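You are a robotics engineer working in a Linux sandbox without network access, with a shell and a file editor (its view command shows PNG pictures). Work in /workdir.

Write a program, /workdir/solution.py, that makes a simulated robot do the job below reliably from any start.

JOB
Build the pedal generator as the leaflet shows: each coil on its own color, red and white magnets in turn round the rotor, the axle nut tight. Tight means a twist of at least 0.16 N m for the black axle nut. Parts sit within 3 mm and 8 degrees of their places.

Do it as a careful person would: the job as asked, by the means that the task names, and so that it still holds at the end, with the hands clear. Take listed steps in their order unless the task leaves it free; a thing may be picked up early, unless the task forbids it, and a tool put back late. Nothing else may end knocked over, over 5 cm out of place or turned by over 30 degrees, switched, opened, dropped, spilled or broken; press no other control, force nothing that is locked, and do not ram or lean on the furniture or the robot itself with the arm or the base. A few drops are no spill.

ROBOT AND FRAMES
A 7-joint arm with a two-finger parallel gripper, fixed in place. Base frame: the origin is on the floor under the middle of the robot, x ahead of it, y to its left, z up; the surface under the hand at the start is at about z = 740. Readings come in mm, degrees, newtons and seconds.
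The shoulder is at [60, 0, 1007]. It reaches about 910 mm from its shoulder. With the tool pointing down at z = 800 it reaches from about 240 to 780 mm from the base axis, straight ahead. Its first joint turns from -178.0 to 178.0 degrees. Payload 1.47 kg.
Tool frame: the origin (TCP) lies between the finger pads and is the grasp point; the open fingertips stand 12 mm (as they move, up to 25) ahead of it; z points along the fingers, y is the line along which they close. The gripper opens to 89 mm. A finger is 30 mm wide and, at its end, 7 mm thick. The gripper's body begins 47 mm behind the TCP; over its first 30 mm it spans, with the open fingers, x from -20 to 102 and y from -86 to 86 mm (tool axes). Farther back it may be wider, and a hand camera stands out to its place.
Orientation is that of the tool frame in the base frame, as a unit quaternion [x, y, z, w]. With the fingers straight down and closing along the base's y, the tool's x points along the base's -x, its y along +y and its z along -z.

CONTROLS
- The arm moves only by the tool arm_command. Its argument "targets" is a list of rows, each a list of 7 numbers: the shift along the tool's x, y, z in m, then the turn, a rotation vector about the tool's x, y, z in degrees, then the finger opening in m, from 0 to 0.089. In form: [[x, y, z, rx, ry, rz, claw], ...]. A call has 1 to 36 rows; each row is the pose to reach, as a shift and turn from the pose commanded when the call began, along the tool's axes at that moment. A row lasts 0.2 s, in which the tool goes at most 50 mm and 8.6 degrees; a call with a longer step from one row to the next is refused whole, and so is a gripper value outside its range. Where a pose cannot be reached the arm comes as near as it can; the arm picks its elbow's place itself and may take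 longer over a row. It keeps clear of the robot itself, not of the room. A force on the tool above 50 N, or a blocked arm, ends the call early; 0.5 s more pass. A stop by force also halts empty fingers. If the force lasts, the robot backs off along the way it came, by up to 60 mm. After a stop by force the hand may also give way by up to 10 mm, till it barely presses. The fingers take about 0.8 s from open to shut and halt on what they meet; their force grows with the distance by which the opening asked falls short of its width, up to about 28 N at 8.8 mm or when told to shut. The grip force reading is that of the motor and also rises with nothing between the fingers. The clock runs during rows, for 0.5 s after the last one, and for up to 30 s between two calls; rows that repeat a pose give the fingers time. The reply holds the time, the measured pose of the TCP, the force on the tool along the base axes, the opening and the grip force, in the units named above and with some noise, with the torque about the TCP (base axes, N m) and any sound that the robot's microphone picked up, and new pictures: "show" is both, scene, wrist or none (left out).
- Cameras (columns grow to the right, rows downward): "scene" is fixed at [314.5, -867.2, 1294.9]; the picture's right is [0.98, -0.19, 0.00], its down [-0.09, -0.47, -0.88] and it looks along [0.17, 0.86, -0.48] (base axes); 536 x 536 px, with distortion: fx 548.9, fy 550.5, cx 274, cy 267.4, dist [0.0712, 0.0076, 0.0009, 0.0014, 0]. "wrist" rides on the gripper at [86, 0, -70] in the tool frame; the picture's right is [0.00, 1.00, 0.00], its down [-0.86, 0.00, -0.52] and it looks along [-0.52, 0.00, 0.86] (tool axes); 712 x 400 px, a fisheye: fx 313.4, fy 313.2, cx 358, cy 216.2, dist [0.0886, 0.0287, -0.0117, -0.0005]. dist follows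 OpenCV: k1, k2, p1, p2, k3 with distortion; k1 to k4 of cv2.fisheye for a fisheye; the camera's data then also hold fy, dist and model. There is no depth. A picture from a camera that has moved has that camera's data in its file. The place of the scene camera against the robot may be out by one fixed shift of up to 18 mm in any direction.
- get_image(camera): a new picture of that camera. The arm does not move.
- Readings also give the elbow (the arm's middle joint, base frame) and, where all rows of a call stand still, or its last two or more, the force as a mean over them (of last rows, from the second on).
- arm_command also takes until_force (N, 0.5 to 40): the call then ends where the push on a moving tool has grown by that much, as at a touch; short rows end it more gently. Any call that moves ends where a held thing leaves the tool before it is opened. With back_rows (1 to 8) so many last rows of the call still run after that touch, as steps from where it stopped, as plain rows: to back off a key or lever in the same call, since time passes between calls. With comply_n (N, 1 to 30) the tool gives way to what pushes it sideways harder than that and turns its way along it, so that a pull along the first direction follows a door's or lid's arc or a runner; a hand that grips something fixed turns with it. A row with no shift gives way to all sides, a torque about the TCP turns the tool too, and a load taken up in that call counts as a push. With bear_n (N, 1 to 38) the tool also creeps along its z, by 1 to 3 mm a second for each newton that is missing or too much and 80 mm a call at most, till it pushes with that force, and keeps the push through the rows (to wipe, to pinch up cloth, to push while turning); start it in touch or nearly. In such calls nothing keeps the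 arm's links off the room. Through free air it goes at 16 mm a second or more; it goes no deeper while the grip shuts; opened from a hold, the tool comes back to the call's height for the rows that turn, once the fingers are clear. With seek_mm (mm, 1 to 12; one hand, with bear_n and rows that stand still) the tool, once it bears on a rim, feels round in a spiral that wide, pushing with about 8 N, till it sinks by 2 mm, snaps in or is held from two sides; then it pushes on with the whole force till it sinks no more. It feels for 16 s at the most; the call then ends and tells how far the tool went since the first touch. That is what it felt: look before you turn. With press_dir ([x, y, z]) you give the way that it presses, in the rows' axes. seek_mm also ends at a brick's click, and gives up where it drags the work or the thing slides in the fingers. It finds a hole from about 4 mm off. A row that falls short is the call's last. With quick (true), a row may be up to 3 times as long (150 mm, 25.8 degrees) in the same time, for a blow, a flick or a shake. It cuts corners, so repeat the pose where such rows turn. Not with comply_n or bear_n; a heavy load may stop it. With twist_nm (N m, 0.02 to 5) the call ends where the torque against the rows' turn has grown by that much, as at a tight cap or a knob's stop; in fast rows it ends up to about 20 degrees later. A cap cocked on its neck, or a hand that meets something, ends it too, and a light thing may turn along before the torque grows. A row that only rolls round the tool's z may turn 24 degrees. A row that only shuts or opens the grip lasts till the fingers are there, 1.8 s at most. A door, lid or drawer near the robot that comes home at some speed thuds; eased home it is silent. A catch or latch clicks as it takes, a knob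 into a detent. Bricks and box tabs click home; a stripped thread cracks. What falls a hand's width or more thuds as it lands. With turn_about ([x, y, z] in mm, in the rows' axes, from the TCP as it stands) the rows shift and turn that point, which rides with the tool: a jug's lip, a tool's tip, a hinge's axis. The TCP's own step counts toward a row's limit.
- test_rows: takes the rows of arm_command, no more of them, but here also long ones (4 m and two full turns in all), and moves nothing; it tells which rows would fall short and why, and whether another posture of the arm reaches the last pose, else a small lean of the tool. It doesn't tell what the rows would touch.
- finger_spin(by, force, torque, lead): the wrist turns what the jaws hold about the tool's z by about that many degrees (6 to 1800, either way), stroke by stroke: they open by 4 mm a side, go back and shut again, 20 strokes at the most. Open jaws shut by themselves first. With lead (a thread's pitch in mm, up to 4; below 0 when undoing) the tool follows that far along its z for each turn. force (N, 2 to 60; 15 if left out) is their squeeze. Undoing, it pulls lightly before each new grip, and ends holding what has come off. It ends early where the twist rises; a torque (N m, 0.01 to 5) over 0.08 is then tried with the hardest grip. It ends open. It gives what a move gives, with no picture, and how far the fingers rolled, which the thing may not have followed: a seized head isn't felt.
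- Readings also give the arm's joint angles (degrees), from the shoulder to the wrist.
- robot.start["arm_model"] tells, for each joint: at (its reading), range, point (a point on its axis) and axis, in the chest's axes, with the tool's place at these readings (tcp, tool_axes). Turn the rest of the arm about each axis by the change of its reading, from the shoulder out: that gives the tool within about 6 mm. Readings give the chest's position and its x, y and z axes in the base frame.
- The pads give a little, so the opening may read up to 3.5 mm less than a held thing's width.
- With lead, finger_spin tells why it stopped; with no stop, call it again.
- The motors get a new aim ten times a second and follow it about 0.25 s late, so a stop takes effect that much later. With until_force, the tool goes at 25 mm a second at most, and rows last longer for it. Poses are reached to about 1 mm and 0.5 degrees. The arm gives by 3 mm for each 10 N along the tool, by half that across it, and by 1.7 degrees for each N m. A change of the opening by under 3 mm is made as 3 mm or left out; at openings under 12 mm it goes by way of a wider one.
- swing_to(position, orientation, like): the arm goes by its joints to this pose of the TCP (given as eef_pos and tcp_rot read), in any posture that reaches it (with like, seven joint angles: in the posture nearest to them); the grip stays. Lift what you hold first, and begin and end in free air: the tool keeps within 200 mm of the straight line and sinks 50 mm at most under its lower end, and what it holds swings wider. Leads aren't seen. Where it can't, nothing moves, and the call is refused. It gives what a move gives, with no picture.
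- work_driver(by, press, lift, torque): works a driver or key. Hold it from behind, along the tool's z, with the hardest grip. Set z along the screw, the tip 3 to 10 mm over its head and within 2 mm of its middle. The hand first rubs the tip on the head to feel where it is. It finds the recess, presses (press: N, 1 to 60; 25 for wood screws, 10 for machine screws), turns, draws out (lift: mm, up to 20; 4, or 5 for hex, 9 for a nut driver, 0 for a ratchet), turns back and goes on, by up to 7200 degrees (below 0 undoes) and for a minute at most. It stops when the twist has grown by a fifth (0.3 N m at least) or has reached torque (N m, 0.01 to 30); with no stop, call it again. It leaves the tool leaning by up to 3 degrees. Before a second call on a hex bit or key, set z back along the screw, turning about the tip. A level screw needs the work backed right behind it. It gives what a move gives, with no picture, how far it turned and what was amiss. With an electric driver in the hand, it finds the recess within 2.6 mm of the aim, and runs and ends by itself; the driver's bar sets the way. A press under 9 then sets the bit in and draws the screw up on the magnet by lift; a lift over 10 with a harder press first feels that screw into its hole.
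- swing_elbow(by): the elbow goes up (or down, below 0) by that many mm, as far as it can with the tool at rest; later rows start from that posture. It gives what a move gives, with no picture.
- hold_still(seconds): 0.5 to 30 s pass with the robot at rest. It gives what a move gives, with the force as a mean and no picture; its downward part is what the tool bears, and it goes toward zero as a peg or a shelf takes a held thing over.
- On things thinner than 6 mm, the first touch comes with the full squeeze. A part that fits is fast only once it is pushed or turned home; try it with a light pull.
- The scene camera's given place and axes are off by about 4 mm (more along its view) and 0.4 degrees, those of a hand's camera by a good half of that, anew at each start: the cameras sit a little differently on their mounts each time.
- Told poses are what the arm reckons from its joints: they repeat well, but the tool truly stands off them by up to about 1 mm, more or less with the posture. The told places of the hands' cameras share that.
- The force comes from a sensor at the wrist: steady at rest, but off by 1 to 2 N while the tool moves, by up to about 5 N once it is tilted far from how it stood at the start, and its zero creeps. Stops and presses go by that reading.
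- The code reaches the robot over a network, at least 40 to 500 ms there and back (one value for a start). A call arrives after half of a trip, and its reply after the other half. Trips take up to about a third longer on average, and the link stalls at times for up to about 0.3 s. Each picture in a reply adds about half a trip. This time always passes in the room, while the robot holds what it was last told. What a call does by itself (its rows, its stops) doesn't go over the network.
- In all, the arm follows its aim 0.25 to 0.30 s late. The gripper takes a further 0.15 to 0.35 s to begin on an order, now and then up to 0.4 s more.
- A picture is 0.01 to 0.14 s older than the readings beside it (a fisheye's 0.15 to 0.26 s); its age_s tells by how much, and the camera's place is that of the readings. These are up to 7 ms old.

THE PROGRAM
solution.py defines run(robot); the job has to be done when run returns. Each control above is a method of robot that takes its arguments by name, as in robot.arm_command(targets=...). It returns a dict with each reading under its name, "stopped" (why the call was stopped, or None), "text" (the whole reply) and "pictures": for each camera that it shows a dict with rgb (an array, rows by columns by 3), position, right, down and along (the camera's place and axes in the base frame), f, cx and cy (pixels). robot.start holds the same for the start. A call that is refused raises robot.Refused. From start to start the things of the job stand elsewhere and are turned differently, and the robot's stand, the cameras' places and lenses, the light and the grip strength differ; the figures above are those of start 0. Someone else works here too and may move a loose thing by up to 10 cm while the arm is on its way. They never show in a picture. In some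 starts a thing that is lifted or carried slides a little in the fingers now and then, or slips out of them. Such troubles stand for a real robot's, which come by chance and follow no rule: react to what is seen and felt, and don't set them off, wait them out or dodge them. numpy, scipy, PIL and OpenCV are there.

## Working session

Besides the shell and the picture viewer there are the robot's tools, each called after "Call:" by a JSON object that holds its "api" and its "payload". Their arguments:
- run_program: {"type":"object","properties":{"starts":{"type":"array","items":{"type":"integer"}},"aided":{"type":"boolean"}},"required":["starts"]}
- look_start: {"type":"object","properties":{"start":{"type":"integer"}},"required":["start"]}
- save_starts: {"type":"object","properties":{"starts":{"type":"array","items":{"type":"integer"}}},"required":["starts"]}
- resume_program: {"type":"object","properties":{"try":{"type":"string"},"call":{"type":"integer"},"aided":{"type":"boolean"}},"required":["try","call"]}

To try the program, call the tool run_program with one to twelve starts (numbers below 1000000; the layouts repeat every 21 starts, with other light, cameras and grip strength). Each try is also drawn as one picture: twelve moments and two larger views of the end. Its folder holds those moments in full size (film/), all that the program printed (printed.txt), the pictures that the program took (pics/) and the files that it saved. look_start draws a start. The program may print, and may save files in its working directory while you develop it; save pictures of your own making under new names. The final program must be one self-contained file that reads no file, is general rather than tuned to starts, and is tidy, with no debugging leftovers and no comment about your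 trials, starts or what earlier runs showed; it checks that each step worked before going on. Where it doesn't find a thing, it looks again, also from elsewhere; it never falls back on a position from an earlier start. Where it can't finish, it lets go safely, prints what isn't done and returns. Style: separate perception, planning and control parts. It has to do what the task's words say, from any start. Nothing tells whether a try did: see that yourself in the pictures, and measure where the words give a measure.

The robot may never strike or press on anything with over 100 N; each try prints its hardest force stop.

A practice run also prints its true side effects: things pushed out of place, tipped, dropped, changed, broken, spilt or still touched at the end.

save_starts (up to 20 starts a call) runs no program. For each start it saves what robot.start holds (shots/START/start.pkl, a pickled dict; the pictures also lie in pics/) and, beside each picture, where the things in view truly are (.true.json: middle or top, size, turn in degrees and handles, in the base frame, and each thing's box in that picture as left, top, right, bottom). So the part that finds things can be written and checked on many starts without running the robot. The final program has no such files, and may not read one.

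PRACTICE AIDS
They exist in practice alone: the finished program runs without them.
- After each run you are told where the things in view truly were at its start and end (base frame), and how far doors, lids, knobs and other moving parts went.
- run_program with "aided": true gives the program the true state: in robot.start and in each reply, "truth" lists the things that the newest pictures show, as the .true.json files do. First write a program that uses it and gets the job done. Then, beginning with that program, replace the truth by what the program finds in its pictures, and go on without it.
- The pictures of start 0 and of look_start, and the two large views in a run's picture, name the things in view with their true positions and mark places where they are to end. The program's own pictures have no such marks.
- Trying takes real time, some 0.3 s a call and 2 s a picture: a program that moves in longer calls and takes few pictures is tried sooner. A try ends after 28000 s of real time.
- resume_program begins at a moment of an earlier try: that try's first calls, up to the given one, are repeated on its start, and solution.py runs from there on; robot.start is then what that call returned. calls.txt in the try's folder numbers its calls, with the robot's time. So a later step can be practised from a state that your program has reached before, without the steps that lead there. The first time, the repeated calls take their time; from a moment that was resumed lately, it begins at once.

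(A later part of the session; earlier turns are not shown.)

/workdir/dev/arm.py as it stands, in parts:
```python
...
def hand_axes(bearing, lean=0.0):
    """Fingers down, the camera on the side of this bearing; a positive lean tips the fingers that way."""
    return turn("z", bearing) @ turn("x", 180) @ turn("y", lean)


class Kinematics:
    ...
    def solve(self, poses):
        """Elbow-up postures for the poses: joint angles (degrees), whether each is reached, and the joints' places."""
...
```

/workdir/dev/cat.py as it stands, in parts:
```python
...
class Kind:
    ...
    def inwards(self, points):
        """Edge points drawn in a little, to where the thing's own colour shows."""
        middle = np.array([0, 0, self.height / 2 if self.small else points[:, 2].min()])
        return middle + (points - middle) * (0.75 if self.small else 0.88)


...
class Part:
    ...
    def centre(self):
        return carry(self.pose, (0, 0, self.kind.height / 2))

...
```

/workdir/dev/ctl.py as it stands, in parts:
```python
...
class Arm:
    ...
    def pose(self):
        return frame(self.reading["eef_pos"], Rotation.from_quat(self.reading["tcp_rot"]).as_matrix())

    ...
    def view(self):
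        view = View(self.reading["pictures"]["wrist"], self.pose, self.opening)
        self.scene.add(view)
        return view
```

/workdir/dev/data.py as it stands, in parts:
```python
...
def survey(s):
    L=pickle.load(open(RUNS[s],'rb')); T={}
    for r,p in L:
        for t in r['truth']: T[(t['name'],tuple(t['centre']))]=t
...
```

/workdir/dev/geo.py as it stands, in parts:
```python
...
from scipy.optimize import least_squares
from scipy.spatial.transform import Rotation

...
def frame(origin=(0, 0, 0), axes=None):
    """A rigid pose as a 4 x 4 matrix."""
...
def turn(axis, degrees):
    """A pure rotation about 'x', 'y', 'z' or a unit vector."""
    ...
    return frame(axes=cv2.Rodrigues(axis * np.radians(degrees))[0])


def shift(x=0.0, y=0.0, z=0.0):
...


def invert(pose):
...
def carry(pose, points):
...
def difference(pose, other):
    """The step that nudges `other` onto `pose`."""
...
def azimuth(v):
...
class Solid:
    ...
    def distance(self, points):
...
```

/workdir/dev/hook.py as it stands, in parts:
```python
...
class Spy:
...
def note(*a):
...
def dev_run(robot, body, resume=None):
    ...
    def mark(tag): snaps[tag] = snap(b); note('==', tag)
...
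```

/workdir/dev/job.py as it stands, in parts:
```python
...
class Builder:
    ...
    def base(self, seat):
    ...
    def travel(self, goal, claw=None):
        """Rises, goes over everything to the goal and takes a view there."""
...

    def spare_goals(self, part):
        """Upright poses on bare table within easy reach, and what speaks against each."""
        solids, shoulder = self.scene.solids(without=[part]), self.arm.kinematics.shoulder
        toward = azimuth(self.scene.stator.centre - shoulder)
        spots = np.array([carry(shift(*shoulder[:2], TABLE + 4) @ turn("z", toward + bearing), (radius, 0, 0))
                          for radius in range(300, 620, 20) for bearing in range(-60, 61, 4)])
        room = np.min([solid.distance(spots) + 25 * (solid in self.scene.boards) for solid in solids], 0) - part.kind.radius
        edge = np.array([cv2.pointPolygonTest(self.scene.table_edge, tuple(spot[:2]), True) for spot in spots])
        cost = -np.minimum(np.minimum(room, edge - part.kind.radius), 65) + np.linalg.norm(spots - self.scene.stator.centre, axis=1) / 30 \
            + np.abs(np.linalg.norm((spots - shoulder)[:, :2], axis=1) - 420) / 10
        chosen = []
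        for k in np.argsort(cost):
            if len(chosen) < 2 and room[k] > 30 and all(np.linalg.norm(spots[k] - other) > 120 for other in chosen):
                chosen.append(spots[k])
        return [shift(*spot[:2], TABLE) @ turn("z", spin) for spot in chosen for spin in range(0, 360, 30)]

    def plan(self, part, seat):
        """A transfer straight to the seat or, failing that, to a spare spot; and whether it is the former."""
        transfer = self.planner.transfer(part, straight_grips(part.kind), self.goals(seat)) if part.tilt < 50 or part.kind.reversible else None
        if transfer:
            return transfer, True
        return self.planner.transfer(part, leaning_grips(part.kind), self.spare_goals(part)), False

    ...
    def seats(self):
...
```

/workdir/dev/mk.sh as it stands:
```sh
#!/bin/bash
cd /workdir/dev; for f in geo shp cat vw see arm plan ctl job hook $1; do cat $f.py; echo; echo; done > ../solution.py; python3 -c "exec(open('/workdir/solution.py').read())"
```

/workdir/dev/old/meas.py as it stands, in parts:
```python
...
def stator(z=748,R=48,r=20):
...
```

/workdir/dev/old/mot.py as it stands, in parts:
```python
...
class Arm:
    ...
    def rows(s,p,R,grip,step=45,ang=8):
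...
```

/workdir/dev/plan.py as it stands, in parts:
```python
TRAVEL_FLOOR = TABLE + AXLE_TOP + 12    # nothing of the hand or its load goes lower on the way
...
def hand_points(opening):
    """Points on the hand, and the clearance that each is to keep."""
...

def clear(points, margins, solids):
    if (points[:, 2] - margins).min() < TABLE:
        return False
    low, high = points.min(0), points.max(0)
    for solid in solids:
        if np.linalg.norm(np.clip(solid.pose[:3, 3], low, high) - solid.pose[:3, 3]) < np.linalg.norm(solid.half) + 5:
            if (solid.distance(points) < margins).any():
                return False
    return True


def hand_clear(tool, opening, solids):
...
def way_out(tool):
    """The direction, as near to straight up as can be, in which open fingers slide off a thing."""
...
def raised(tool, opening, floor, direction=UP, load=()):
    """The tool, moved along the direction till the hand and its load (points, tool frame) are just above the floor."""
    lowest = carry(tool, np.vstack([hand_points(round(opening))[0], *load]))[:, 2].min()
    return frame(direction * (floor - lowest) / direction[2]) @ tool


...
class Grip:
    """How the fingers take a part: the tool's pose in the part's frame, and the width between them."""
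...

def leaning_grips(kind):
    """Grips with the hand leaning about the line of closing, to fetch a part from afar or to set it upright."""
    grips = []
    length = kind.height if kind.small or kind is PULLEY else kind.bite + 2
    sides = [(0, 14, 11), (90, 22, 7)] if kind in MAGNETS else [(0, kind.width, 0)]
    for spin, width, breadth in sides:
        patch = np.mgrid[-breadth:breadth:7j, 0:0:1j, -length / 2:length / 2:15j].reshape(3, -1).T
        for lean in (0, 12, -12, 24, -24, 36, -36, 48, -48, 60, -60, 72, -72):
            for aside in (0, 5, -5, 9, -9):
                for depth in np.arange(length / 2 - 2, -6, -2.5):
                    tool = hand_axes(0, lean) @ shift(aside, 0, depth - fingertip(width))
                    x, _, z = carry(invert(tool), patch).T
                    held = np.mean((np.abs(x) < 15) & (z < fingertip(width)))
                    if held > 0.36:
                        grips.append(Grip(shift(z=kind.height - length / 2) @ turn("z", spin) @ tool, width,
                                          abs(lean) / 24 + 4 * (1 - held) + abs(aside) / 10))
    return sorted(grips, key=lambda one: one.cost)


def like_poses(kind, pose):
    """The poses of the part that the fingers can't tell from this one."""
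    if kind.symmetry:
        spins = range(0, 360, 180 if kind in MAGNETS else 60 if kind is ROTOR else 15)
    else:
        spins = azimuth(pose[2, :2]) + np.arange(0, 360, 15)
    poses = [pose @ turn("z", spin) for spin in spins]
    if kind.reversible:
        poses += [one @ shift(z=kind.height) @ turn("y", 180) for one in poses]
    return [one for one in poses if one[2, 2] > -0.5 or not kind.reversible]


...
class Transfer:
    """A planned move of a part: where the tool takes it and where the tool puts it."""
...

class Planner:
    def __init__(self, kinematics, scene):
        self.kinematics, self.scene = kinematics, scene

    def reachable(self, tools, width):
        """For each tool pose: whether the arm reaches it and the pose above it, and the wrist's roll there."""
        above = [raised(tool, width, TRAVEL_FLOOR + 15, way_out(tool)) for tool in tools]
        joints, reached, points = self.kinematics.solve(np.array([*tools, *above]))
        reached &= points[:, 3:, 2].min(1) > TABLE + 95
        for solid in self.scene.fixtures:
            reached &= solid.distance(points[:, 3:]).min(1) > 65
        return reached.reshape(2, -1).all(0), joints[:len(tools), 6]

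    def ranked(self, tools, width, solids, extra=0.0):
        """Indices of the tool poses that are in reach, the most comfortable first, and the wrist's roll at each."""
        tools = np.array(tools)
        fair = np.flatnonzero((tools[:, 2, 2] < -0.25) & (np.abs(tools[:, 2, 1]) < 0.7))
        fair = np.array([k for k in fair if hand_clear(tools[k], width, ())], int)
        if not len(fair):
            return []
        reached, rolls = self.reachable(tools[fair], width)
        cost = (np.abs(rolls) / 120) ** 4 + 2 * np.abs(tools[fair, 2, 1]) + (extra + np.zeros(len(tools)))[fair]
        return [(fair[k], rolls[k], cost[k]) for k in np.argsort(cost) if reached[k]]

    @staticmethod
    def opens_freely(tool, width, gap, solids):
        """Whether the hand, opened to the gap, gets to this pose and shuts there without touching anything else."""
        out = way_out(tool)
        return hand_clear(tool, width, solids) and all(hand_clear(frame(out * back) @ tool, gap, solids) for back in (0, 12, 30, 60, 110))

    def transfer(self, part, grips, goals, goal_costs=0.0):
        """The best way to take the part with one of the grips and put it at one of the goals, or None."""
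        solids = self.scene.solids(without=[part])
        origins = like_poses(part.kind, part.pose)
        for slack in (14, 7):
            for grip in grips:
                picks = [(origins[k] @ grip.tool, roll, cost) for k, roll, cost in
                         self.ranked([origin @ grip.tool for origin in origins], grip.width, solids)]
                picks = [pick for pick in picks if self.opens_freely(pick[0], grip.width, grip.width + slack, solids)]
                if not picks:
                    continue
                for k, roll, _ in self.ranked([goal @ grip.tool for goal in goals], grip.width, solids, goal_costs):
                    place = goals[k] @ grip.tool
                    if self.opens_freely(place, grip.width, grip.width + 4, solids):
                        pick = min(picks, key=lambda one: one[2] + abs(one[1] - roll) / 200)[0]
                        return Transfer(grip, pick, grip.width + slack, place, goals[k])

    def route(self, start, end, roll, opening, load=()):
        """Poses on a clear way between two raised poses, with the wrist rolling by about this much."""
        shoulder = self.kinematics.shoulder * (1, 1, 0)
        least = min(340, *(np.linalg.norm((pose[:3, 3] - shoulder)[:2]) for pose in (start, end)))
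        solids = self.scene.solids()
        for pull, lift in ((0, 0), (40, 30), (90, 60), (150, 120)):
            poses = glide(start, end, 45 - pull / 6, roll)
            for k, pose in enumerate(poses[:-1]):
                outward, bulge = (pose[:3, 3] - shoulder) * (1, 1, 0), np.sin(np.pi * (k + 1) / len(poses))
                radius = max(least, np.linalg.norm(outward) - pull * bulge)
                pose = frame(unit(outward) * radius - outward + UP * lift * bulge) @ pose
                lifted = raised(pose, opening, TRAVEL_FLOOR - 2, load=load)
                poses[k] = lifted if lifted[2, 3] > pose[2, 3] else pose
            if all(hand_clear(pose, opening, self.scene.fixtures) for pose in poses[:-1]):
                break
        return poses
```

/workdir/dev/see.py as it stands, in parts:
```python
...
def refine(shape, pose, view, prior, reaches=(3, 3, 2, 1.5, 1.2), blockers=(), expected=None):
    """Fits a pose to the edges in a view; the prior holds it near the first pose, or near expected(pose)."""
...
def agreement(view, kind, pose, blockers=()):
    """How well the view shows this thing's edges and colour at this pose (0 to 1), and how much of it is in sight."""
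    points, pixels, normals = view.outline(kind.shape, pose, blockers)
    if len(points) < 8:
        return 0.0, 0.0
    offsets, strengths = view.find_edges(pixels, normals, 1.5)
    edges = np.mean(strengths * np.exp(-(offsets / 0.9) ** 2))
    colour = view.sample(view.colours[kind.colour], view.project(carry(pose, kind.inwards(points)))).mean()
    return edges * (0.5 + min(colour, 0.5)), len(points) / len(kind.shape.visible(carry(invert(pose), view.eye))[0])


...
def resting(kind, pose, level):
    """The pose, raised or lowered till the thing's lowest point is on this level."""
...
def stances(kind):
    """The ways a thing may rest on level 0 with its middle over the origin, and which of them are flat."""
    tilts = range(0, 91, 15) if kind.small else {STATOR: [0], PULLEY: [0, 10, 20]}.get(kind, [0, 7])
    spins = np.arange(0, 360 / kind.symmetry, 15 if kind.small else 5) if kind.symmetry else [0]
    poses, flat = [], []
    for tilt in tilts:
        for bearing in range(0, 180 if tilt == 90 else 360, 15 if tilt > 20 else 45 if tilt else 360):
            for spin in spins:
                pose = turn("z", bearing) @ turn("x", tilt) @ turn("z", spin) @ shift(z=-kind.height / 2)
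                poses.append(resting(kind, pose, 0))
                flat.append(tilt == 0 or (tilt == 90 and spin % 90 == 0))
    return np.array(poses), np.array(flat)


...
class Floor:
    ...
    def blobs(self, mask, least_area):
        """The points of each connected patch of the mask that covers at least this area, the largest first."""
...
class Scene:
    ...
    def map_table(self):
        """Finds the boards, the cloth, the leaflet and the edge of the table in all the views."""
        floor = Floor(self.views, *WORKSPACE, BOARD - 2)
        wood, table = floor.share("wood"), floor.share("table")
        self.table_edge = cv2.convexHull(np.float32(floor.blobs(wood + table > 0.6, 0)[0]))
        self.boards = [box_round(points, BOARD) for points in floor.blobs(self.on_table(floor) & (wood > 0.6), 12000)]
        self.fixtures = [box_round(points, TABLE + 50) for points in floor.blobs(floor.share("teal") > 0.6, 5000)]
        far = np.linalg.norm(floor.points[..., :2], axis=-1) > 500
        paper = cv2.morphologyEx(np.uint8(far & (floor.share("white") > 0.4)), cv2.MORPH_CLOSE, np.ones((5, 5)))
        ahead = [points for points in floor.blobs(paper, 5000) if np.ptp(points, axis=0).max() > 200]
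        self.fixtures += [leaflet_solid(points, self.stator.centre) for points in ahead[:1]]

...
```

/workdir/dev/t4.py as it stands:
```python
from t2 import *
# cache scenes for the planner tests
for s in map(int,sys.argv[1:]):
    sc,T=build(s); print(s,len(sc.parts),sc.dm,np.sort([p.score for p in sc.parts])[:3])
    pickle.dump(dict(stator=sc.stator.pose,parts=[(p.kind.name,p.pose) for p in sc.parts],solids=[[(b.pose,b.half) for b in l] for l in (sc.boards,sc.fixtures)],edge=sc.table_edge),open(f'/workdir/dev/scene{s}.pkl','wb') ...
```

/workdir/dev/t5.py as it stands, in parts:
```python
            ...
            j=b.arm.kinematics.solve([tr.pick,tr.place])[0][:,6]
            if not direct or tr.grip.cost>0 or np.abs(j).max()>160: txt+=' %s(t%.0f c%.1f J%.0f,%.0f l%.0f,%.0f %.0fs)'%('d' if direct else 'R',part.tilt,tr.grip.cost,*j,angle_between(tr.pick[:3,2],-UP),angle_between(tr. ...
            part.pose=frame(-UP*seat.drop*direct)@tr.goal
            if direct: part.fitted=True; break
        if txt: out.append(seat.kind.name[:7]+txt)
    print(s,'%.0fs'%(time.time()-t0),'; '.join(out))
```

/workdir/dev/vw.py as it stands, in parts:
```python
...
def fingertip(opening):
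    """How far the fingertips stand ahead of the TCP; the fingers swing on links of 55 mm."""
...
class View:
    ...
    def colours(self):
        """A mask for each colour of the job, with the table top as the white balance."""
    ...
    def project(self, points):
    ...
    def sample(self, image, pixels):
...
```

View /tmp/b.png

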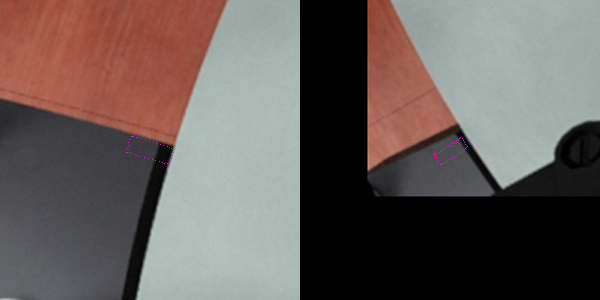

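```bash
cd /workdir/dev
python3 - <<'E'
s=open('see.py').read()
s=s.replace('''    colour = view.sample(view.colours[kind.colour], view.project(carry(pose, kind.inwards(points)))).mean()
    return edges * (0.5 + min(colour, 0.5)),''','''    middle = view.project(carry(pose, (0, 0, kind.height / 2)))
    colour = view.sample(view.colours[kind.colour], view.project(carry(pose, kind.inwards(points)))).mean()
    return edges * (0.5 + min(colour, 0.5)),''').replace('''    middle = view.project(carry(pose, (0, 0, kind.height / 2)))
''','')
s=s.replace("tilts = range(0, 91, 15) if kind.small else {STATOR: [0], PULLEY: [0, 10, 20]}.get(kind, [0, 7])","""steepest = 90 if kind.height > kind.radius else 45
    tilts = range(0, steepest + 1, 15) if kind.small else {STATOR: [0], PULLEY: [0, 10, 20]}.get(kind, [0, 7])""")
s=s.replace("self.table_edge = cv2.convexHull(np.float32(floor.blobs(wood + table > 0.6, 0)[0]))","""bare = cv2.morphologyEx(np.uint8(wood + table > 0.6), cv2.MORPH_OPEN, np.ones((15, 15)))
        self.table_edge = cv2.convexHull(np.float32(np.vstack(floor.blobs(bare, 15000))))""")
open('see.py','w').write(s)

p=open('plan.py').read()
a=p.index('def leaning_grips'); b=p.index('def like_poses')
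p=p[:a]+'''@cache
def leaning_grips(kind):
    """Grips from all round a line of closing, to fetch a part from afar or to set it upright."""
    length = kind.bite + 2 if kind is ROTOR else kind.height
    if kind in MAGNETS:
        sides = [(np.eye(4), 14, 11, 8.5), (turn("z", 90), 22, 7, 8.5), (turn("x", 90), 17, 11, 7)]
    else:
        sides = [(np.eye(4), kind.width, 0, length / 2)] + [(turn("x", 90), length, 8, 8)] * (kind.small and length > kind.radius)
    grips = []
    for side, width, across, along in sides:
        patch = np.mgrid[-across:across:11j, 0:0:1j, -along:along:15j].reshape(3, -1).T
        for lean in range(-180, 180, 15) if kind in MAGNETS else (0, 8, -8, 16, -16, 24, -24, 32, -32, 45, -45, 60, -60, 75, -75):
            for aside in (0, 5, -5, 9, -9):
                for depth in np.arange(along - 1.5, -5, -2):
                    tool = hand_axes(0, lean) @ shift(aside, 0, depth - fingertip(width))
                    x, _, z = carry(invert(tool), patch).T
                    held = np.mean((np.abs(x) < 15) & (z < fingertip(width)))
                    if held > (0.2 if kind.small else 0.4):
                        grips.append(Grip(shift(z=kind.height - length / 2) @ side @ tool, width, 1 / held + abs(aside) / 10))
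    return grips


'''+p[b:]
a=p.index('class Planner'); b=p.index('    def route(')
p=p[:a]+'''class Planner:
    def __init__(self, kinematics, scene):
        self.kinematics, self.scene = kinematics, scene

    def reach_costs(self, tools, width):
        """How awkward each tool pose is for the arm (infinite if it is out of reach), and the wrist's roll there."""
        above = [raised(tool, width, TRAVEL_FLOOR + 10, way_out(tool)) for tool in tools]
        joints, reached, points = self.kinematics.solve(np.array([*tools, *above]))
        reached &= points[:, 3:, 2].min(1) > TABLE + 95
        for solid in self.scene.fixtures:
            reached &= solid.distance(points[:, 3:]).min(1) > 65
        rolls = joints[:len(tools), 6]
        return np.where(reached.reshape(2, -1).all(0), (rolls / 130) ** 4, np.inf), rolls

    def options(self, poses, grip, known):
        """The tool poses for the grip on these poses of a part that are in reach: (cost, roll, index), cheapest first."""
        tools = poses @ grip.tool
        fair = (tools[:, 2, 2] < -0.35) & (np.abs(tools[:, 2, 1]) < 0.7)
        fair &= (hand_corners(round(grip.width)) @ tools[:, 2, :3].T).min(0) + tools[:, 2, 3] > TABLE + 1.2
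        keys = {k: (k, grip.tool[:3, :3].tobytes()) for k in np.flatnonzero(fair)}
        new = [k for k in keys if keys[k] not in known]
        if new:
            known.update(zip([keys[k] for k in new], zip(*self.reach_costs(tools[new], grip.width))))
        return sorted((known[key][0] + 2 * abs(tools[k, 2, 1]), known[key][1], k) for k, key in keys.items() if known[key][0] < np.inf)

    @staticmethod
    def opens_freely(tool, width, gap, solids):
        """Whether the hand, opened to the gap, gets to this pose and shuts there without touching anything else."""
        out = way_out(tool)
        return all(hand_clear(frame(out * back) @ tool, opening, solids)
                   for back, opening in ((0, width), (0, gap), (12, gap), (30, gap), (60, gap), (110, gap)))

    def transfer(self, part, grips, goals, goal_costs=None):
        """The best way to take the part with one of the grips and put it at one of the goals, or None."""
        solids = self.scene.solids(without=[part])
        origins, goals = np.array(like_poses(part.kind, part.pose)), np.array(goals)
        goal_costs = np.zeros(len(goals)) if goal_costs is None else goal_costs
        known_picks, known_places, best, least = {}, {}, None, np.inf

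        def price(grip):
            steepest = [-(poses @ grip.tool)[:, 2, 2].min() for poses in (origins, goals)]
            return grip.cost + sum(np.arccos(np.clip(steepest, -1, 1))) if min(steepest) > 0.35 else np.inf

        for cost, grip in sorted(((price(grip), grip) for grip in grips), key=lambda one: one[0]):
            if cost + 0.3 >= least or cost == np.inf:
                break
            picks = self.options(origins, grip, known_picks)
            places = sorted(self.options(goals, grip, known_places), key=lambda one: one[0] + goal_costs[one[2]]) if picks else []
            for place_cost, roll, k in places:
                place_cost += cost + goal_costs[k]
                if place_cost < least and self.opens_freely(goals[k] @ grip.tool, grip.width, grip.width + 4, solids):
                    tries = sorted((own + abs(turned - roll) / 400 + (slack < 10), j, slack) for own, turned, j in picks for slack in (14, 7))
                    for pick_cost, j, slack in tries:
                        if pick_cost + place_cost < least and self.opens_freely(origins[j] @ grip.tool, grip.width, grip.width + slack, solids):
                            least = pick_cost + place_cost
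                            best = Transfer(grip, origins[j] @ grip.tool, grip.width + slack, goals[k] @ grip.tool, goals[k])
                    break
        return best

    def spare_spots(self, part):
        """Two spots of bare table within easy reach."""
        scene, shoulder = self.scene, self.kinematics.shoulder
        sector = shift(*shoulder[:2], TABLE + 4) @ turn("z", azimuth(scene.stator.centre - shoulder))
        radii, bearings = np.mgrid[280:640:15, -1.1:1.1:0.04].reshape(2, -1)
        spots = carry(sector, np.c_[radii * np.cos(bearings), radii * np.sin(bearings), 0 * radii])
        rooms = [solid.distance(spots) + 20 * (solid in scene.boards) for solid in scene.solids(without=[part])]
        rooms.append([cv2.pointPolygonTest(scene.table_edge, tuple(spot[:2]), True) for spot in spots])
        room = np.min(rooms, 0) - part.kind.radius
        cost = np.abs(radii - 430) / 10 + np.linalg.norm(spots - part.centre, axis=1) / 40 - np.minimum(room, 60)
        first = spots[cost.argmin()]
        return first, spots[np.where(np.linalg.norm(spots - first, axis=1) > 120, cost, np.inf).argmin()]

    def regrasp(self, part):
        """A transfer to a spare spot that leaves the part upright or, failing that, on its side with its top to the robot."""
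        kind, spots = part.kind, self.spare_spots(part)
        tips = [("y", 0)] + [(axis, tip) for axis in ("xy" if kind in MAGNETS else "y") for tip in (15, -15) if part.tilt > 50]
        upright = [(turn("z", spin) @ turn(axis, tip), abs(tip) / 12) for spin in range(0, 360, 30) for axis, tip in tips]
        lying = [(turn("z", bearing) @ turn("y", -90) @ turn("z", spin), abs(bearing) / 30)
                 for bearing in (0, 30, -30, 60, -60) for spin in range(0, 360, 90)]
        for attitudes in (upright, lying):
            goals = [resting(kind, frame(spot) @ turn("z", azimuth(spot - self.kinematics.shoulder)) @ attitude @ shift(z=-kind.height / 2), TABLE)
                     for spot in spots for attitude, _ in attitudes]
            costs = np.array([cost + 0.5 * second for second in (0, 1) for _, cost in attitudes])
            transfer = self.transfer(part, leaning_grips(kind), goals, costs)
            if transfer:
                return transfer

'''+p[b:]
p=p.replace('''def clear(''','''@cache
def hand_corners(opening):
    points = hand_points(opening)[0]
    return points[ConvexHull(points).vertices]


def clear(''')
p=p.replace("lowest = carry(tool, np.vstack([hand_points(round(opening))[0], *load]))","lowest = carry(tool, np.vstack([hand_corners(round(opening)), *load]))")
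open('plan.py','w').write(p)
g=open('geo.py').read().replace('from scipy.spatial.transform','from scipy.spatial import ConvexHull\nfrom scipy.spatial.transform'); open('geo.py','w').write(g)
j=open('job.py').read()
a=j.index('    def spare_goals'); b=j.index('    def plan(')
j=j[:a]+j[b:]
j=j.replace("return self.planner.transfer(part, leaning_grips(part.kind), self.spare_goals(part)), False","return self.planner.regrasp(part), False")
open('job.py','w').write(j)
t=open('t5.py').read().replace("            if direct: part.fitted=True; break","            if direct: part.fitted=True; break\n            if part.tilt<20: part.pose=shift(*part.centre[:2],740)@turn('z',azimuth(part.pose[:,0]))").replace("or tr.grip.cost>0 or","or tr.grip.cost>1.3 or"); open('t5.py','w').write(t)
E
python3 t4.py 30; (python3 t5.py 7 12 22 23 24 25 > /tmp/o1 2>&1 & python3 t5.py 26 27 29 30 31 32 > /tmp/o2 2>&1; wait); cat /tmp/o1 /tmp/o2
```

```text
30 20 [ 2.55  2.5  -2.44 -0.11 -0.05 -0.01] [0.41 0.55 0.56]
7 4s yellow  R(t0 c1.2 J3,0 l8,8 0s); sleeve R(t90 c1.7 J-43,-147 l30,45 1s); cover R(t5 c2.8 J-0,0 l20,24 1s)
12 6s green c d(t0 c1.5 J10,-13 l0,0 1s); sleeve R(t90 c2.2 J101,0 l45,30 1s); rotor R(t0 c1.1 J-21,0 l8,8 0s); red mag FAIL(t90 r756); white m R(t90 c2.3 J61,-62 l39,15 1s) R(t90 c2.9 J180,154 l15,60 0s); red mag R(t0 c1.5 J-6,0 l15,15 0s); cover R(t0 c2.8 J-4,-0 l32,32 0s); pulley R(t0 c1.5 J-1,0 l16,16 0s)
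22 4s blue co R(t25 c1.7 J39,-0 l6,24 1s); rotor R(t0 c1.1 J16,0 l8,8 0s); cover R(t0 c2.4 J8,-0 l24,24 0s); pulley R(t17 c2.4 J-10,0 l15,32 1s)
23 4s green c R(t22 c3.0 J10,-130 l10,32 2s); rotor R(t0 c1.1 J-31,0 l8,8 0s); cover R(t0 c2.4 J-7,-0 l24,24 0s)
24 3s rotor R(t0 c1.1 J30,0 l8,8 0s); white m R(t90 c4.7 J-154,0 l60,15 0s); cover R(t0 c1.7 J5,0 l8,8 0s); bearing d(t31 c1.5 J70,-8 l31,0 0s)
25 3s rotor R(t0 c1.1 J20,-0 l8,8 0s); white m R(t90 c2.4 J-88,154 l15,60 1s); red mag R(t0 c1.5 J-9,-0 l15,15 0s); cover R(t0 c2.8 J11,0 l32,32 0s)
26 4s yellow  R(t0 c1.2 J4,-0 l8,8 0s); red mag d(t0 c2.0 J-29,-63 l0,0 0s); cover R(t6 c2.8 J1,0 l30,32 1s); bearing R(t36 c1.7 J-126,-0 l28,8 1s)
27 4s sleeve R(t90 c1.7 J-166,-147 l30,45 1s); white m R(t0 c2.1 J46,0 l15,15 1s); cover R(t0 c2.4 J-2,-0 l24,24 0s); pulley R(t0 c1.4 J-4,0 l8,8 0s); bearing d(t0 c2.0 J-71,8 l0,0 0s)
29 4s sleeve R(t90 c2.2 J128,-16 l45,30 1s); red mag R(t90 c1.8 J122,-90 l0,0 1s) R(t90 c2.8 J-180,0 l30,45 0s); cover R(t0 c2.1 J6,0 l16,16 0s)
30 5s rotor R(t0 c1.1 J-28,-0 l8,8 0s); red mag R(t90 c3.0 J-15,-90 l0,0 2s) R(t90 c2.9 J-180,-157 l15,60 0s); cover R(t0 c1.7 J4,-0 l8,8 0s)
31 2s rotor R(t6 c1.1 J-5,-0 l11,16 0s); cover R(t0 c1.7 J2,-0 l8,8 0s)
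32 3s rotor R(t6 c1.1 J-30,-0 l20,24 0s); red mag R(t38 c2.9 J42,-147 l7,45 0s); cover R(t0 c2.4 J-8,-0 l24,24 0s); pulley R(t0 c1.4 J7,0 l8,8 0s)
```

```bash
cd /workdir/dev
cat > r1.py <<'E'
def run(robot):
    def body(b, mark):
        b.survey(); seats = b.seats(); b.extra = [(s.kind.name, s.base.name, s.pose, s.entry, s.drop) for s in seats]
        for k, seat in enumerate(seats[:11]):
            mark('%d' % k); note(seat.kind.name); b.fit(seat)
        mark('11')
    dev_run(robot, body)
E
./mk.sh r1
```

```text
(no output)
```

Call:
{"api": "run_program", "payload": {"starts": [31]}}

```text
start 31: the program ran to its end; ended at 189 s after 87 calls; force stops 0; side effects: gen sleeve is still touched; picture: runs/008_start31/film.png
truly, at the start (base frame, mm): stator plate middle [542.0, -73.0, 794.0], turned -88.0 degrees; yellow coil middle [555.0, 185.0, 758.0], turned -90.0 degrees; green coil middle [656.0, 142.0, 758.0], turned 2.0 degrees; blue coil middle [630.0, 273.0, 758.0], turned 43.0 degrees; yellow coil middle [371.0, 129.0, 750.0], turned -163.0 degrees; green coil middle [426.0, 140.0, 750.0], turned -7.0 degrees; blue coil middle [501.0, 260.0, 758.0], turned -90.0 degrees; brass axle sleeve middle [452.0, 50.0, 751.0], turned -86.0 degrees; magnet rotor middle [741.0, 273.0, 772.0], turned -96.0 degrees; north magnet middle [566.0, -225.0, 756.0], turned -143.0 degrees; south magnet middle [627.0, -212.0, 756.0], turned -158.0 degrees; north magnet middle [706.0, -268.0, 756.0], turned 169.0 degrees; south magnet middle [493.0, -204.0, 753.0], turned -47.0 degrees; north magnet middle [508.0, -357.0, 756.0], turned 80.0 degrees; south magnet middle [364.0, -237.0, 748.0], turned -22.0 degrees; north magnet middle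 [351.0, -358.0, 748.0], turned -126.0 degrees
truly, at the end (base frame, mm): stator plate middle [542.0, -73.0, 794.0], turned -88.0 degrees; yellow coil middle [544.0, -119.0, 763.0], turned -127.0 degrees; green coil middle [501.0, -52.0, 763.0], turned 57.0 degrees; blue coil middle [581.0, -48.0, 763.0], turned 18.0 degrees; yellow coil middle [541.0, -27.0, 763.0], turned 178.0 degrees; green coil middle [582.0, -95.0, 763.0], turned -45.0 degrees; blue coil middle [503.0, -98.0, 763.0], turned 179.0 degrees; brass axle sleeve middle [544.0, -73.0, 861.0], turned -93.0 degrees; magnet rotor middle [741.0, 273.0, 772.0], turned -96.0 degrees; north magnet middle [566.0, -225.0, 756.0], turned -143.0 degrees; south magnet middle [627.0, -212.0, 756.0], turned -158.0 degrees; north magnet middle [706.0, -268.0, 756.0], turned 169.0 degrees; south magnet middle [493.0, -204.0, 753.0], turned -47.0 degrees; north magnet middle [508.0, -357.0, 756.0], turned 80.0 degrees; south magnet middle [364.0, -237.0, 748.0], turned -22.0 degrees; north magnet middle [351.0, -358.0, 748.0], turned -126.0 degrees
in hand [-0.16 -0.1   0.04 -0.02  0.35  0.02] 0.43 0.71
74 167   base [-0.21 -0.37  0.    0.   -0.    0.01] 0.70 0.70
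75 168   above [ 0.05  1.15  0.23  0.01 -0.24  0.  ] [-33.7  10.2  26.4 119.1  -5.9  52.8   8.7]
76 172   down stopped in row 2: the force on the tool changed by as much as was asked; the commanded pose now lies on the row's line, as far along as the tool got [-0.95 -0.25 21.43  0.13 -0.14 -0.  ] [-0.6  0.1 -0.3] [-0.01  0.05 -0.01]
77 173   in hand [-0.16 -0.36 -0.01 -0.05 -0.13  0.01] 0.24 0.67
77 173   base [ 0.34 -0.18  0.   -0.   -0.    0.03] 0.63 0.62
78 175   above [ 0.43 -0.77 -0.06  0.    0.01  0.  ] [-32.8  10.3  25.2 118.8  -5.8  52.9   8.4]
79 177   down stopped in row 1: the force on the tool changed by as much as was asked; the commanded pose now lies on the row's line, as far along as the tool got [ 0.03  0.23 58.24 -0.13 -0.09  0.  ] [ 0.1 -0.2  0. ] [0.02 0.02 0.  ]
80 178   in hand [-0.38  0.3  -0.03  0.04 -0.92 -0.01] 0.34 0.70
80 178   base [-0.35  0.15  0.    0.   -0.   -0.  ] 0.72 0.72
81 179   above [-0.07 -0.29 -0.24 -0.19  0.14 -0.11] [-32.2   9.5  24.7 120.   -5.8  51.6   8.6]
82 182   down stopped in row 1: the force on the tool changed by as much as was asked; the commanded pose now lies on the row's line, as far along as the tool got [ 0.13 -0.09 56.96 -0.19  0.14 -0.11] [ 0.4 -0.1 -0.3] [ 0.03 -0.01 -0.01]
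83 183   in hand [ 0.23  0.06  0.02 -0.04 -0.58 -0.  ] 0.47 0.71
83 183   base [ 0.09 -0.13  0.    0.   -0.   -0.03] 0.76 0.71
84 184   above [-0.17  0.26 -0.35  0.06  0.13  0.12] [-32.    9.   24.3 120.8  -5.1  50.8   8.1]
85 186   down stopped in row 1: the force on the tool changed by as much as was asked; the commanded pose now lies on the row's line, as far along as the tool got [ 0.03 -0.14 54.75  0.06  0.13  0.12] [-0.2 -0.1 -0.3] [0.01 0.07 0.  ]
86 188   in hand [-0.66  0.24  0.02 -0.02 -0.23  0.  ] 0.42 0.80
86 188   base [-0.15 -0.14  0.    0.   -0.    0.03] 0.73 0.70
Traceback (most recent call last):
  File "solution.py", line 1385, in dev_run
    try: body(b, mark)
         ~~~~^^^^^^^^^
  File "solution.py", line 1394, in body
    mark('%d' % k); note(seat.kind.name); b.fit(seat)
                                          ~~~~~^^^^^^
  File "solution.py", line 1328, in fit
    view = self.release(self.insert(transfer, seat), transfer.grip.width)
                        ~~~~~~~~~~~^^^^^^^^^^^^^^^^
  File "solution.py", line 1312, in insert
    raise Trouble("blocked")
<run_path>.Trouble: blocked
```

```bash
cd /workdir/runs/008_start31; sed -e 's/stopped in row \([0-9]*\): the force.*got/STOP\1/' printed.txt | head -95 | cut -c1-170; tail -5 calls.txt | cut -c1-300
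```

```text
9 22 found 20 mount [-0.19  0.18 -0.49 -0.01  0.13  0.  ]
9 22 == 0
9 22 green coil
10 39 refit green coil [ 0.46  0.44 -0.  ] tilt 0>0 score 0.70 1.00
12 42   at pick [ 0.42 -0.54  0.73 -0.09 -0.06 -0.07] gap 43.9/44.0 [-29.4  61.1  61.   87.8 -57.   66.1 -23.6]
13 44   grip 29.9 27.9 [ 0.1 -0.3  0.1] [0.04 0.03 0.01] direct True
14 48   in hand [ 0.45  0.78  0.01  0.11  0.05 -0.  ] 0.45 0.68
14 48   base [ 0.65 -0.27  0.    0.   -0.   -0.01] 0.72 0.76
15 49   above [ 0.31  0.58  0.19 -0.01  0.24  0.  ] [-83.5  56.4  83.9 128.1 -65.4  65.8 -84.2]
16 51   down STOP1 [ 0.31 -0.22 -0.51 -0.07  0.14  0.  ] [ 0.7 -1.   0.2] [ 0.01 -0.03  0.01]
18 54   placed [-0.9  -0.74 -0.62  0.73  0.19 -0.08] 0.58 0.75 752.9
18 54 == 1
18 54 blue coil
19 58 refit blue coil [ 0.47 -0.87 -0.  ] tilt 0>0 score 0.66 1.00
21 62   at pick [ 0.34 -0.08  1.13  0.05  0.22  0.01] gap 43.7/44.0 [-18.   37.   51.6 116.7 -40.5  46.2  84.9]
22 63   grip 29.9 28.5 [-0.2 -0.5 -0.1] [ 0.1  -0.03  0.01] direct True
23 67   in hand [ 0.53  1.11  0.04  0.1   0.2  -0.01] 0.49 0.82
23 67   base [-0.59  0.13  0.   -0.   -0.    0.01] 0.77 0.73
24 69   above [ 1.13  0.71  0.76  0.27 -0.03  0.  ] [-61.7  18.6  49.3 130.6 -21.4  39.1 121. ]
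25 71   down STOP1 [ 0.13 -0.09 -0.84  0.18 -0.09  0.16] [0.2 0.2 0.3] [0.01 0.03 0.01]
27 74   placed [-0.25 -0.38 -1.03 -0.11  0.55  0.07] 0.61 0.70 752.5
27 74 == 2
27 74 yellow coil
28 78 refit yellow coil [ 0.92  0.02 -0.  ] tilt 0>0 score 0.64 1.00
30 82   at pick [ 0.13 -0.24 -0.57  0.24 -0.1  -0.12] gap 43.7/44.0 [-21.   -0.2  43.5 156.7   0.8  23.3 -59.4]
31 83   grip 29.9 28.2 [-0.1 -0.1  0.1] [0.   0.03 0.01] direct True
32 86   in hand [-1.32  0.26  0.01  0.02  0.52  0.  ] 0.59 0.68
32 86   base [ 0.14 -0.14  0.    0.    0.    0.05] 0.77 0.71
33 88   above [-0.63  0.21  0.8  -0.01  0.43  0.1 ] [-29.   18.3  26.5 124.9 -13.   39.9 -55.6]
34 90   down STOP1 [ 0.17 -0.79 -0.6  -0.19  0.06 -0.  ] [-0.3 -0.9  0.7] [-0.01 -0.03  0.  ]
36 93   placed [-0.18  0.23 -0.34  0.11  0.23 -0.13] 0.65 0.86 753.2
36 93 == 3
36 93 yellow coil
37 96 refit yellow coil [ 0.51 -0.91 -0.  ] tilt 0>0 score 0.57 1.00
39 99   at pick [-1.1   0.17 -0.57  0.02  0.11 -0.06] gap 43.7/44.0 [ -3.6  29.1  25.3 114.8 -18.8  40.1  53.8]
40 101   grip 29.9 27.7 [-0.2 -0.4  0.5] [0.03 0.01 0.  ] direct True
41 104   in hand [-0.67  1.8  -0.03  0.08  0.47 -0.01] 0.52 0.82
41 104   base [-0.47 -0.09  0.    0.   -0.   -0.04] 0.78 0.72
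42 106   above [ 0.09  0.38 -0.17 -0.25 -0.11  0.1 ] [-26.9  19.5  13.6 121.4  -6.9  40.1  49.1]
43 107   down STOP1 [ 0.19  0.08 15.93 -0.19 -0.01  0.1 ] [ 0.1 -0.2 -0.6] [0.02 0.02 0.  ]
44 108   in hand [-0.37  0.01  0.   -0.03 -1.28 -0.01] 0.48 0.82
44 108   base [ 0.26 -0.42  0.    0.   -0.    0.05] 0.59 0.54
45 110   above [-0.34 -0.27  0.43 -0.02  0.01 -0.1 ] [-26.3  19.   13.  122.2  -7.7  39.   49.9]
46 112   down STOP1 [-0.64  0.73 -0.67 -0.02  0.01  0.  ] [-0.4  0.1  0.1] [0.01 0.02 0.01]
48 115   placed [ 0.25  0.03 -0.22  0.09 -0.18 -0.09] 0.67 0.86 753.3
48 115 == 4
48 115 blue coil
49 118 refit blue coil [-0.51 -0.12 -0.  ] tilt 0>0 score 0.68 1.00
51 122   at pick [ 0.97  0.29  0.43  0.11  0.03 -0.28] gap 43.7/44.0 [  5.2  47.6  27.2  84.3 -24.6  54.   12.8]
52 124   grip 29.6 28.5 [ 0.  -0.3  0.2] [0.01 0.   0.  ] direct True
53 127   in hand [-0.86  0.82 -0.02  0.08  0.52 -0.01] 0.47 0.70
53 127   base [ 0.01  0.01  0.   -0.   -0.   -0.07] 0.79 0.68
54 128   above [ 0.13  0.17  0.84 -0.13 -0.16 -0.23] [-26.8  24.8  22.9 114.7 -13.9  43.3   2.3]
55 130   down STOP1 [-0.57 -0.13 -0.66 -0.02 -0.16 -0.23] [-0.6 -0.9  0.3] [0.07 0.   0.  ]
57 134   placed [ 0.03  0.53 -0.97  0.9  -0.02 -0.46] 0.60 0.66 752.5
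57 134 == 5
57 134 green coil
58 136 refit green coil [ 0.6  -0.67 -0.  ] tilt 0>0 score 0.65 1.00
60 140   at pick [-0.35 -0.28 -0.17  0.02 -0.11  0.19] gap 43.7/44.0 [-14.9   9.6  34.3 145.5 -11.9  26.9   5.2]
61 142   grip 29.6 27.9 [ 0.1 -0.2  0.2] [ 0.    0.   -0.01] direct True
62 145   in hand [-0.2   1.    0.07  0.09  0.57 -0.01] 0.46 0.70
62 145   base [-0.35 -0.77  0.    0.   -0.    0.02] 0.78 0.57
63 146   above [ 0.66  0.72  1.03 -0.03  0.22  0.11] [-30.3  25.7  21.5 112.8 -13.3  44.6  12.1]
64 148   down STOP1 [-0.44  0.42 -0.67  0.1   0.32 -0.  ] [ 0.2 -0.2  0.4] [ 0.05  0.01 -0.01]
66 151   placed [-0.44  0.43 -0.5   0.47 -1.05 -0.29] 0.63 0.76 753.0
66 151 == 6
66 151 sleeve
67 154 refit sleeve [-0.63 -0.8  -0.  ] tilt 0>0 score 0.68 1.00
69 157   at pick [-0.28  0.71 -1.26 -0.34  0.24 -0.07] gap 35.6/36.0 [-23.6   8.5  30.  144.6  -9.3  28.7  17.4]
70 159   grip 21.6 28.1 [ 0.1 -0.3  0.1] [0.02 0.03 0.  ] direct True
71 162   in hand [-0.25  0.77  0.03  0.06  0.54  0.  ] 0.41 0.72
71 162   base [ 0.43  0.92  0.    0.   -0.   -0.01] 0.75 0.75
72 163   above [-0.5   0.68  0.57  0.    0.23  0.01] [-34.4  10.   27.1 119.3  -6.1  52.9   8.8]
73 166   down STOP1 [-0.6  -0.62 51.97  0.12  0.22  0.12] [-0.6 -0.1 -0.5] [0.01 0.03 0.  ]
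74 167   in hand [-0.16 -0.1   0.04 -0.02  0.35  0.02] 0.43 0.71
74 167   base [-0.21 -0.37  0.    0.   -0.    0.01] 0.70 0.70
75 168   above [ 0.05  1.15  0.23  0.01 -0.24  0.  ] [-33.7  10.2  26.4 119.1  -5.9  52.8   8.7]
76 172   down STOP2 [-0.95 -0.25 21.43  0.13 -0.14 -0.  ] [-0.6  0.1 -0.3] [-0.01  0.05 -0.01]
77 173   in hand [-0.16 -0.36 -0.01 -0.05 -0.13  0.01] 0.24 0.67
77 173   base [ 0.34 -0.18  0.   -0.   -0.    0.03] 0.63 0.62
78 175   above [ 0.43 -0.77 -0.06  0.    0.01  0.  ] [-32.8  10.3  25.2 118.8  -5.8  52.9   8.4]
79 177   down STOP1 [ 0.03  0.23 58.24 -0.13 -0.09  0.  ] [ 0.1 -0.2  0. ] [0.02 0.02 0.  ]
80 178   in hand [-0.38  0.3  -0.03  0.04 -0.92 -0.01] 0.34 0.70
80 178   base [-0.35  0.15  0.    0.   -0.   -0.  ] 0.72 0.72
81 179   above [-0.07 -0.29 -0.24 -0.19  0.14 -0.11] [-32.2   9.5  24.7 120.   -5.8  51.6   8.6]
82 182   down STOP1 [ 0.13 -0.09 56.96 -0.19  0.14 -0.11] [ 0.4 -0.1 -0.3] [ 0.03 -0.01 -0.01]
83 183   in hand [ 0.23  0.06  0.02 -0.04 -0.58 -0.  ] 0.47 0.71
83 183   base [ 0.09 -0.13  0.    0.   -0.   -0.03] 0.76 0.71
84 184   above [-0.17  0.26 -0.35  0.06  0.13  0.12] [-32.    9.   24.3 120.8  -5.1  50.8   8.1]
85 186   down STOP1 [ 0.03 -0.14 54.75  0.06  0.13  0.12] [-0.2 -0.1 -0.3] [0.01 0.07 0.  ]
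86 188   in hand [-0.66  0.24  0.02 -0.02 -0.23  0.  ] 0.42 0.80
86 188   base [-0.15 -0.14  0.    0.   -0.    0.03] 0.73 0.70
Traceback (most recent call last):
  File "solution.py", line 1385, in dev_run
    try: body(b, mark)
83 182.8 s arm_command
84 184.2 s arm_command
85 186.4 s arm_command
86 187.7 s arm_command
87 189.1 s arm_command
```

```bash
cd /workdir/dev
cat > r2.py <<'E'
def run(robot):
    def body(b, mark):
        R = b.arm.robot; A = b.arm
        b.travel(shift(560, -60, 900) @ hand_axes(20), 40)
        C = [None]
        def go(rows, tag, **k):
            A.reading = R.arm_command(targets=[[*np.array(r[:3]) / 1000, 0, 0, 0, .04] for r in rows], **k)
            C[0] = (C[0] if C[0] is not None else A.pose) @ shift(*rows[-1])
            note(tag, difference(invert(C[0]) @ A.pose, np.eye(4)) * (1, 1, 1, 57, 57, 57), A.reading['stopped'] or '')
            if 'show' in k:
                v = A.view(); p = refine(STATOR.shape, b.scene.stator.pose, v, FLAT, (6, 4, 3, 2, 1.5, 1.2)); note('      stator', (invert(C[0]) @ p)[:2, 3] * 0 + C[0][:2, :2].T @ (p - b.scene.stator.pose)[:2, 3])
        Z = (0, 0, 0)
        go([Z], 'start'); go([Z] * 3, 'hold'); go([Z] * 5, 'hold', show='wrist')
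        for d in [(10, 0, 0), (-10, 0, 0), (0, 10, 0), (0, -10, 0), (0, 0, 10), (0, 0, -10)]:
            go([d], 'move %s' % (d,)); go([Z] * 2, '  hold', show='wrist')
        go([Z] * 10, '  hold', show='wrist')
        for d in [(.3, 0, 0)] * 5 + [(-.3, 0, 0)] * 5 + [(0, .3, 0)] * 5 + [(0, -.3, 0)] * 5: go([d], 'step %s' % (d,))
        for k in range(3):
            go([(0, 0, 6)], 'down', until_force=5); go([(0, 0, -6)], 'up')
        print(A.reading['text']); print(A.reading['eef_pos'], A.reading['tcp_rot'])
        print(R.test_rows(targets=[[0, 0, 0, 0, 0, 170, .04], [0, 0, 0, 0, 0, 200, .04], [.4, 0, 0, 0, 0, 0, .04]]))
    dev_run(robot, body, ('/workdir/runs/008_start31/log.pkl', '0'))
E
./mk.sh r2
```

```text
(no output)
```

Call:
{"api": "resume_program", "payload": {"try": "008_start31", "call": 9}}

```text
start 31: the program ran to its end; ended at 69 s after 44 calls; force stops 0; side effects: none; picture: runs/009_start31/film.png
truly, at the start (base frame, mm): stator plate middle [542.0, -73.0, 794.0], turned -88.0 degrees; yellow coil middle [555.0, 185.0, 758.0], turned -90.0 degrees; green coil middle [656.0, 142.0, 758.0], turned 2.0 degrees; blue coil middle [630.0, 273.0, 758.0], turned 43.0 degrees; yellow coil middle [371.0, 129.0, 750.0], turned -163.0 degrees; green coil middle [426.0, 140.0, 750.0], turned -7.0 degrees; blue coil middle [501.0, 260.0, 758.0], turned -90.0 degrees; brass axle sleeve middle [452.0, 50.0, 751.0], turned -86.0 degrees; magnet rotor middle [741.0, 273.0, 772.0], turned -96.0 degrees; north magnet middle [566.0, -225.0, 756.0], turned -143.0 degrees; south magnet middle [627.0, -212.0, 756.0], turned -158.0 degrees; north magnet middle [706.0, -268.0, 756.0], turned 169.0 degrees; south magnet middle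 [493.0, -204.0, 753.0], turned -47.0 degrees; north magnet middle [508.0, -357.0, 756.0], turned 80.0 degrees; south magnet middle [364.0, -237.0, 748.0], turned -22.0 degrees; north magnet middle [351.0, -358.0, 748.0], turned -126.0 degrees
truly, at the end (base frame, mm): stator plate middle [542.0, -73.0, 794.0], turned -88.0 degrees; yellow coil middle [555.0, 185.0, 758.0], turned -90.0 degrees; green coil middle [656.0, 142.0, 758.0], turned 2.0 degrees; blue coil middle [630.0, 273.0, 758.0], turned 43.0 degrees; yellow coil middle [371.0, 129.0, 750.0], turned -163.0 degrees; green coil middle [426.0, 140.0, 750.0], turned -7.0 degrees; blue coil middle [501.0, 260.0, 758.0], turned -90.0 degrees; brass axle sleeve middle [452.0, 50.0, 751.0], turned -86.0 degrees; magnet rotor middle [741.0, 273.0, 772.0], turned -96.0 degrees; north magnet middle [566.0, -225.0, 756.0], turned -143.0 degrees; south magnet middle [627.0, -212.0, 756.0], turned -158.0 degrees; north magnet middle [706.0, -268.0, 756.0], turned 169.0 degrees; south magnet middle [493.0, -204.0, 753.0], turned -47.0 degrees; north magnet middle [508.0, -357.0, 756.0], turned 80.0 degrees; south magnet middle [364.0, -237.0, 748.0], turned -22.0 degrees; north magnet middle [351.0, -358.0, 748.0], turned -126.0 degrees
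 -0.2  -0.02  0.11  0.11] 
25 42   hold [ 0.21  0.29 -0.1   0.    0.    0.  ] 
25 42       stator [-0.3   0.97]
26 44   hold [ 0.21  0.29 -0.1   0.    0.    0.  ] 
26 44       stator [-0.27  0.92]
27 46 step (0.3, 0, 0) [-0.09  0.29  0.    0.    0.    0.  ] 
28 46 step (0.3, 0, 0) [-0.39  0.29  0.    0.    0.    0.  ] 
29 47 step (0.3, 0, 0) [0.41 0.48 0.2  0.   0.   0.  ] 
30 48 step (0.3, 0, 0) [0.21 0.52 0.1  0.   0.   0.  ] 
31 49 step (0.3, 0, 0) [-0.09  0.52  0.1   0.    0.    0.  ] 
32 50 step (-0.3, 0, 0) [0.21 0.52 0.1  0.   0.   0.  ] 
33 51 step (-0.3, 0, 0) [0.51 0.52 0.1  0.   0.   0.  ] 
34 52 step (-0.3, 0, 0) [-0.4   0.61 -0.1  -0.02  0.11  0.11] 
35 53 step (-0.3, 0, 0) [-0.25  0.44  0.1   0.    0.    0.  ] 
36 54 step (-0.3, 0, 0) [0.05 0.44 0.1  0.   0.   0.  ] 
37 55 step (0, 0.3, 0) [0.05 0.14 0.1  0.   0.   0.  ] 
38 56 step (0, 0.3, 0) [ 0.05 -0.16  0.1   0.    0.    0.  ] 
39 56 step (0, 0.3, 0) [-0.12  0.87  0.    0.    0.    0.  ] 
40 57 step (0, 0.3, 0) [-0.05  0.38  0.    0.    0.    0.  ] 
41 58 step (0, 0.3, 0) [-0.05  0.08  0.    0.    0.    0.  ] 
42 59 step (0, -0.3, 0) [-0.05  0.38  0.    0.    0.    0.  ] 
43 60 step (0, -0.3, 0) [0.05 0.71 0.   0.   0.   0.  ] 
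44 61 step (0, -0.3, 0) [-0.05  0.98  0.    0.    0.    0.  ] 
45 62 step (0, -0.3, 0) [-0.03 -0.21  0.    0.    0.    0.  ] 
46 63 step (0, -0.3, 0) [-0.07  0.19  0.1   0.    0.    0.  ] 
47 64 down [0.04 0.43 0.9  0.   0.   0.  ] 
48 65 up [ 0.16 -0.15  0.6   0.    0.    0.  ] 
49 66 down [0.48 0.38 0.5  0.   0.   0.  ] 
50 66 up [ 0.19  0.07 -0.1   0.    0.    0.  ] 
51 67 down [ 0.31 -0.    0.2   0.    0.    0.  ] 
52 68 up [-0.22  0.02  0.3   0.    0.    0.  ] 
time_s: 68.3
eef_pos: [559.5, -59.4, 899.5]
tcp_rot: [0.985, 0.175, 0.001, 0.001]
wrist_force: [0.1, -0.3, -0.3]
ft_torque: [0.03, 0.02, 0.01]
gripper_width: 40.0
gripper_force: 0.0
joint angles: [-74.8, 36.3, 79.0, 113.4, -40.0, 64.8, 1.1]
elbow: [157.1, -160.9, 1236.9]
joints allow a turn about the tool's z of: [190.0, -190.0]
chest position: [-0.0, -0.1, 1007.0]
chest axes: [[1.0, 0.0, 0.0], [0.0, 1.0, 0.0], [0.0, 0.0, 1.0]]
[559.5, -59.4, 899.5] [0.985, 0.175, 0.001, 0.001]
{'stopped': None, 'text': 'would fall short: row 3 (row 3: the arm is stretched; short by 177.0 mm and 88.0 degrees; no clear posture reaches the last pose from here)', 'would fall short': 'row 3 (row 3: the arm is stretched; short by 177.0 mm and 88.0 degrees; no clear posture reaches the last pose from here)', 'pictures': {}}
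```

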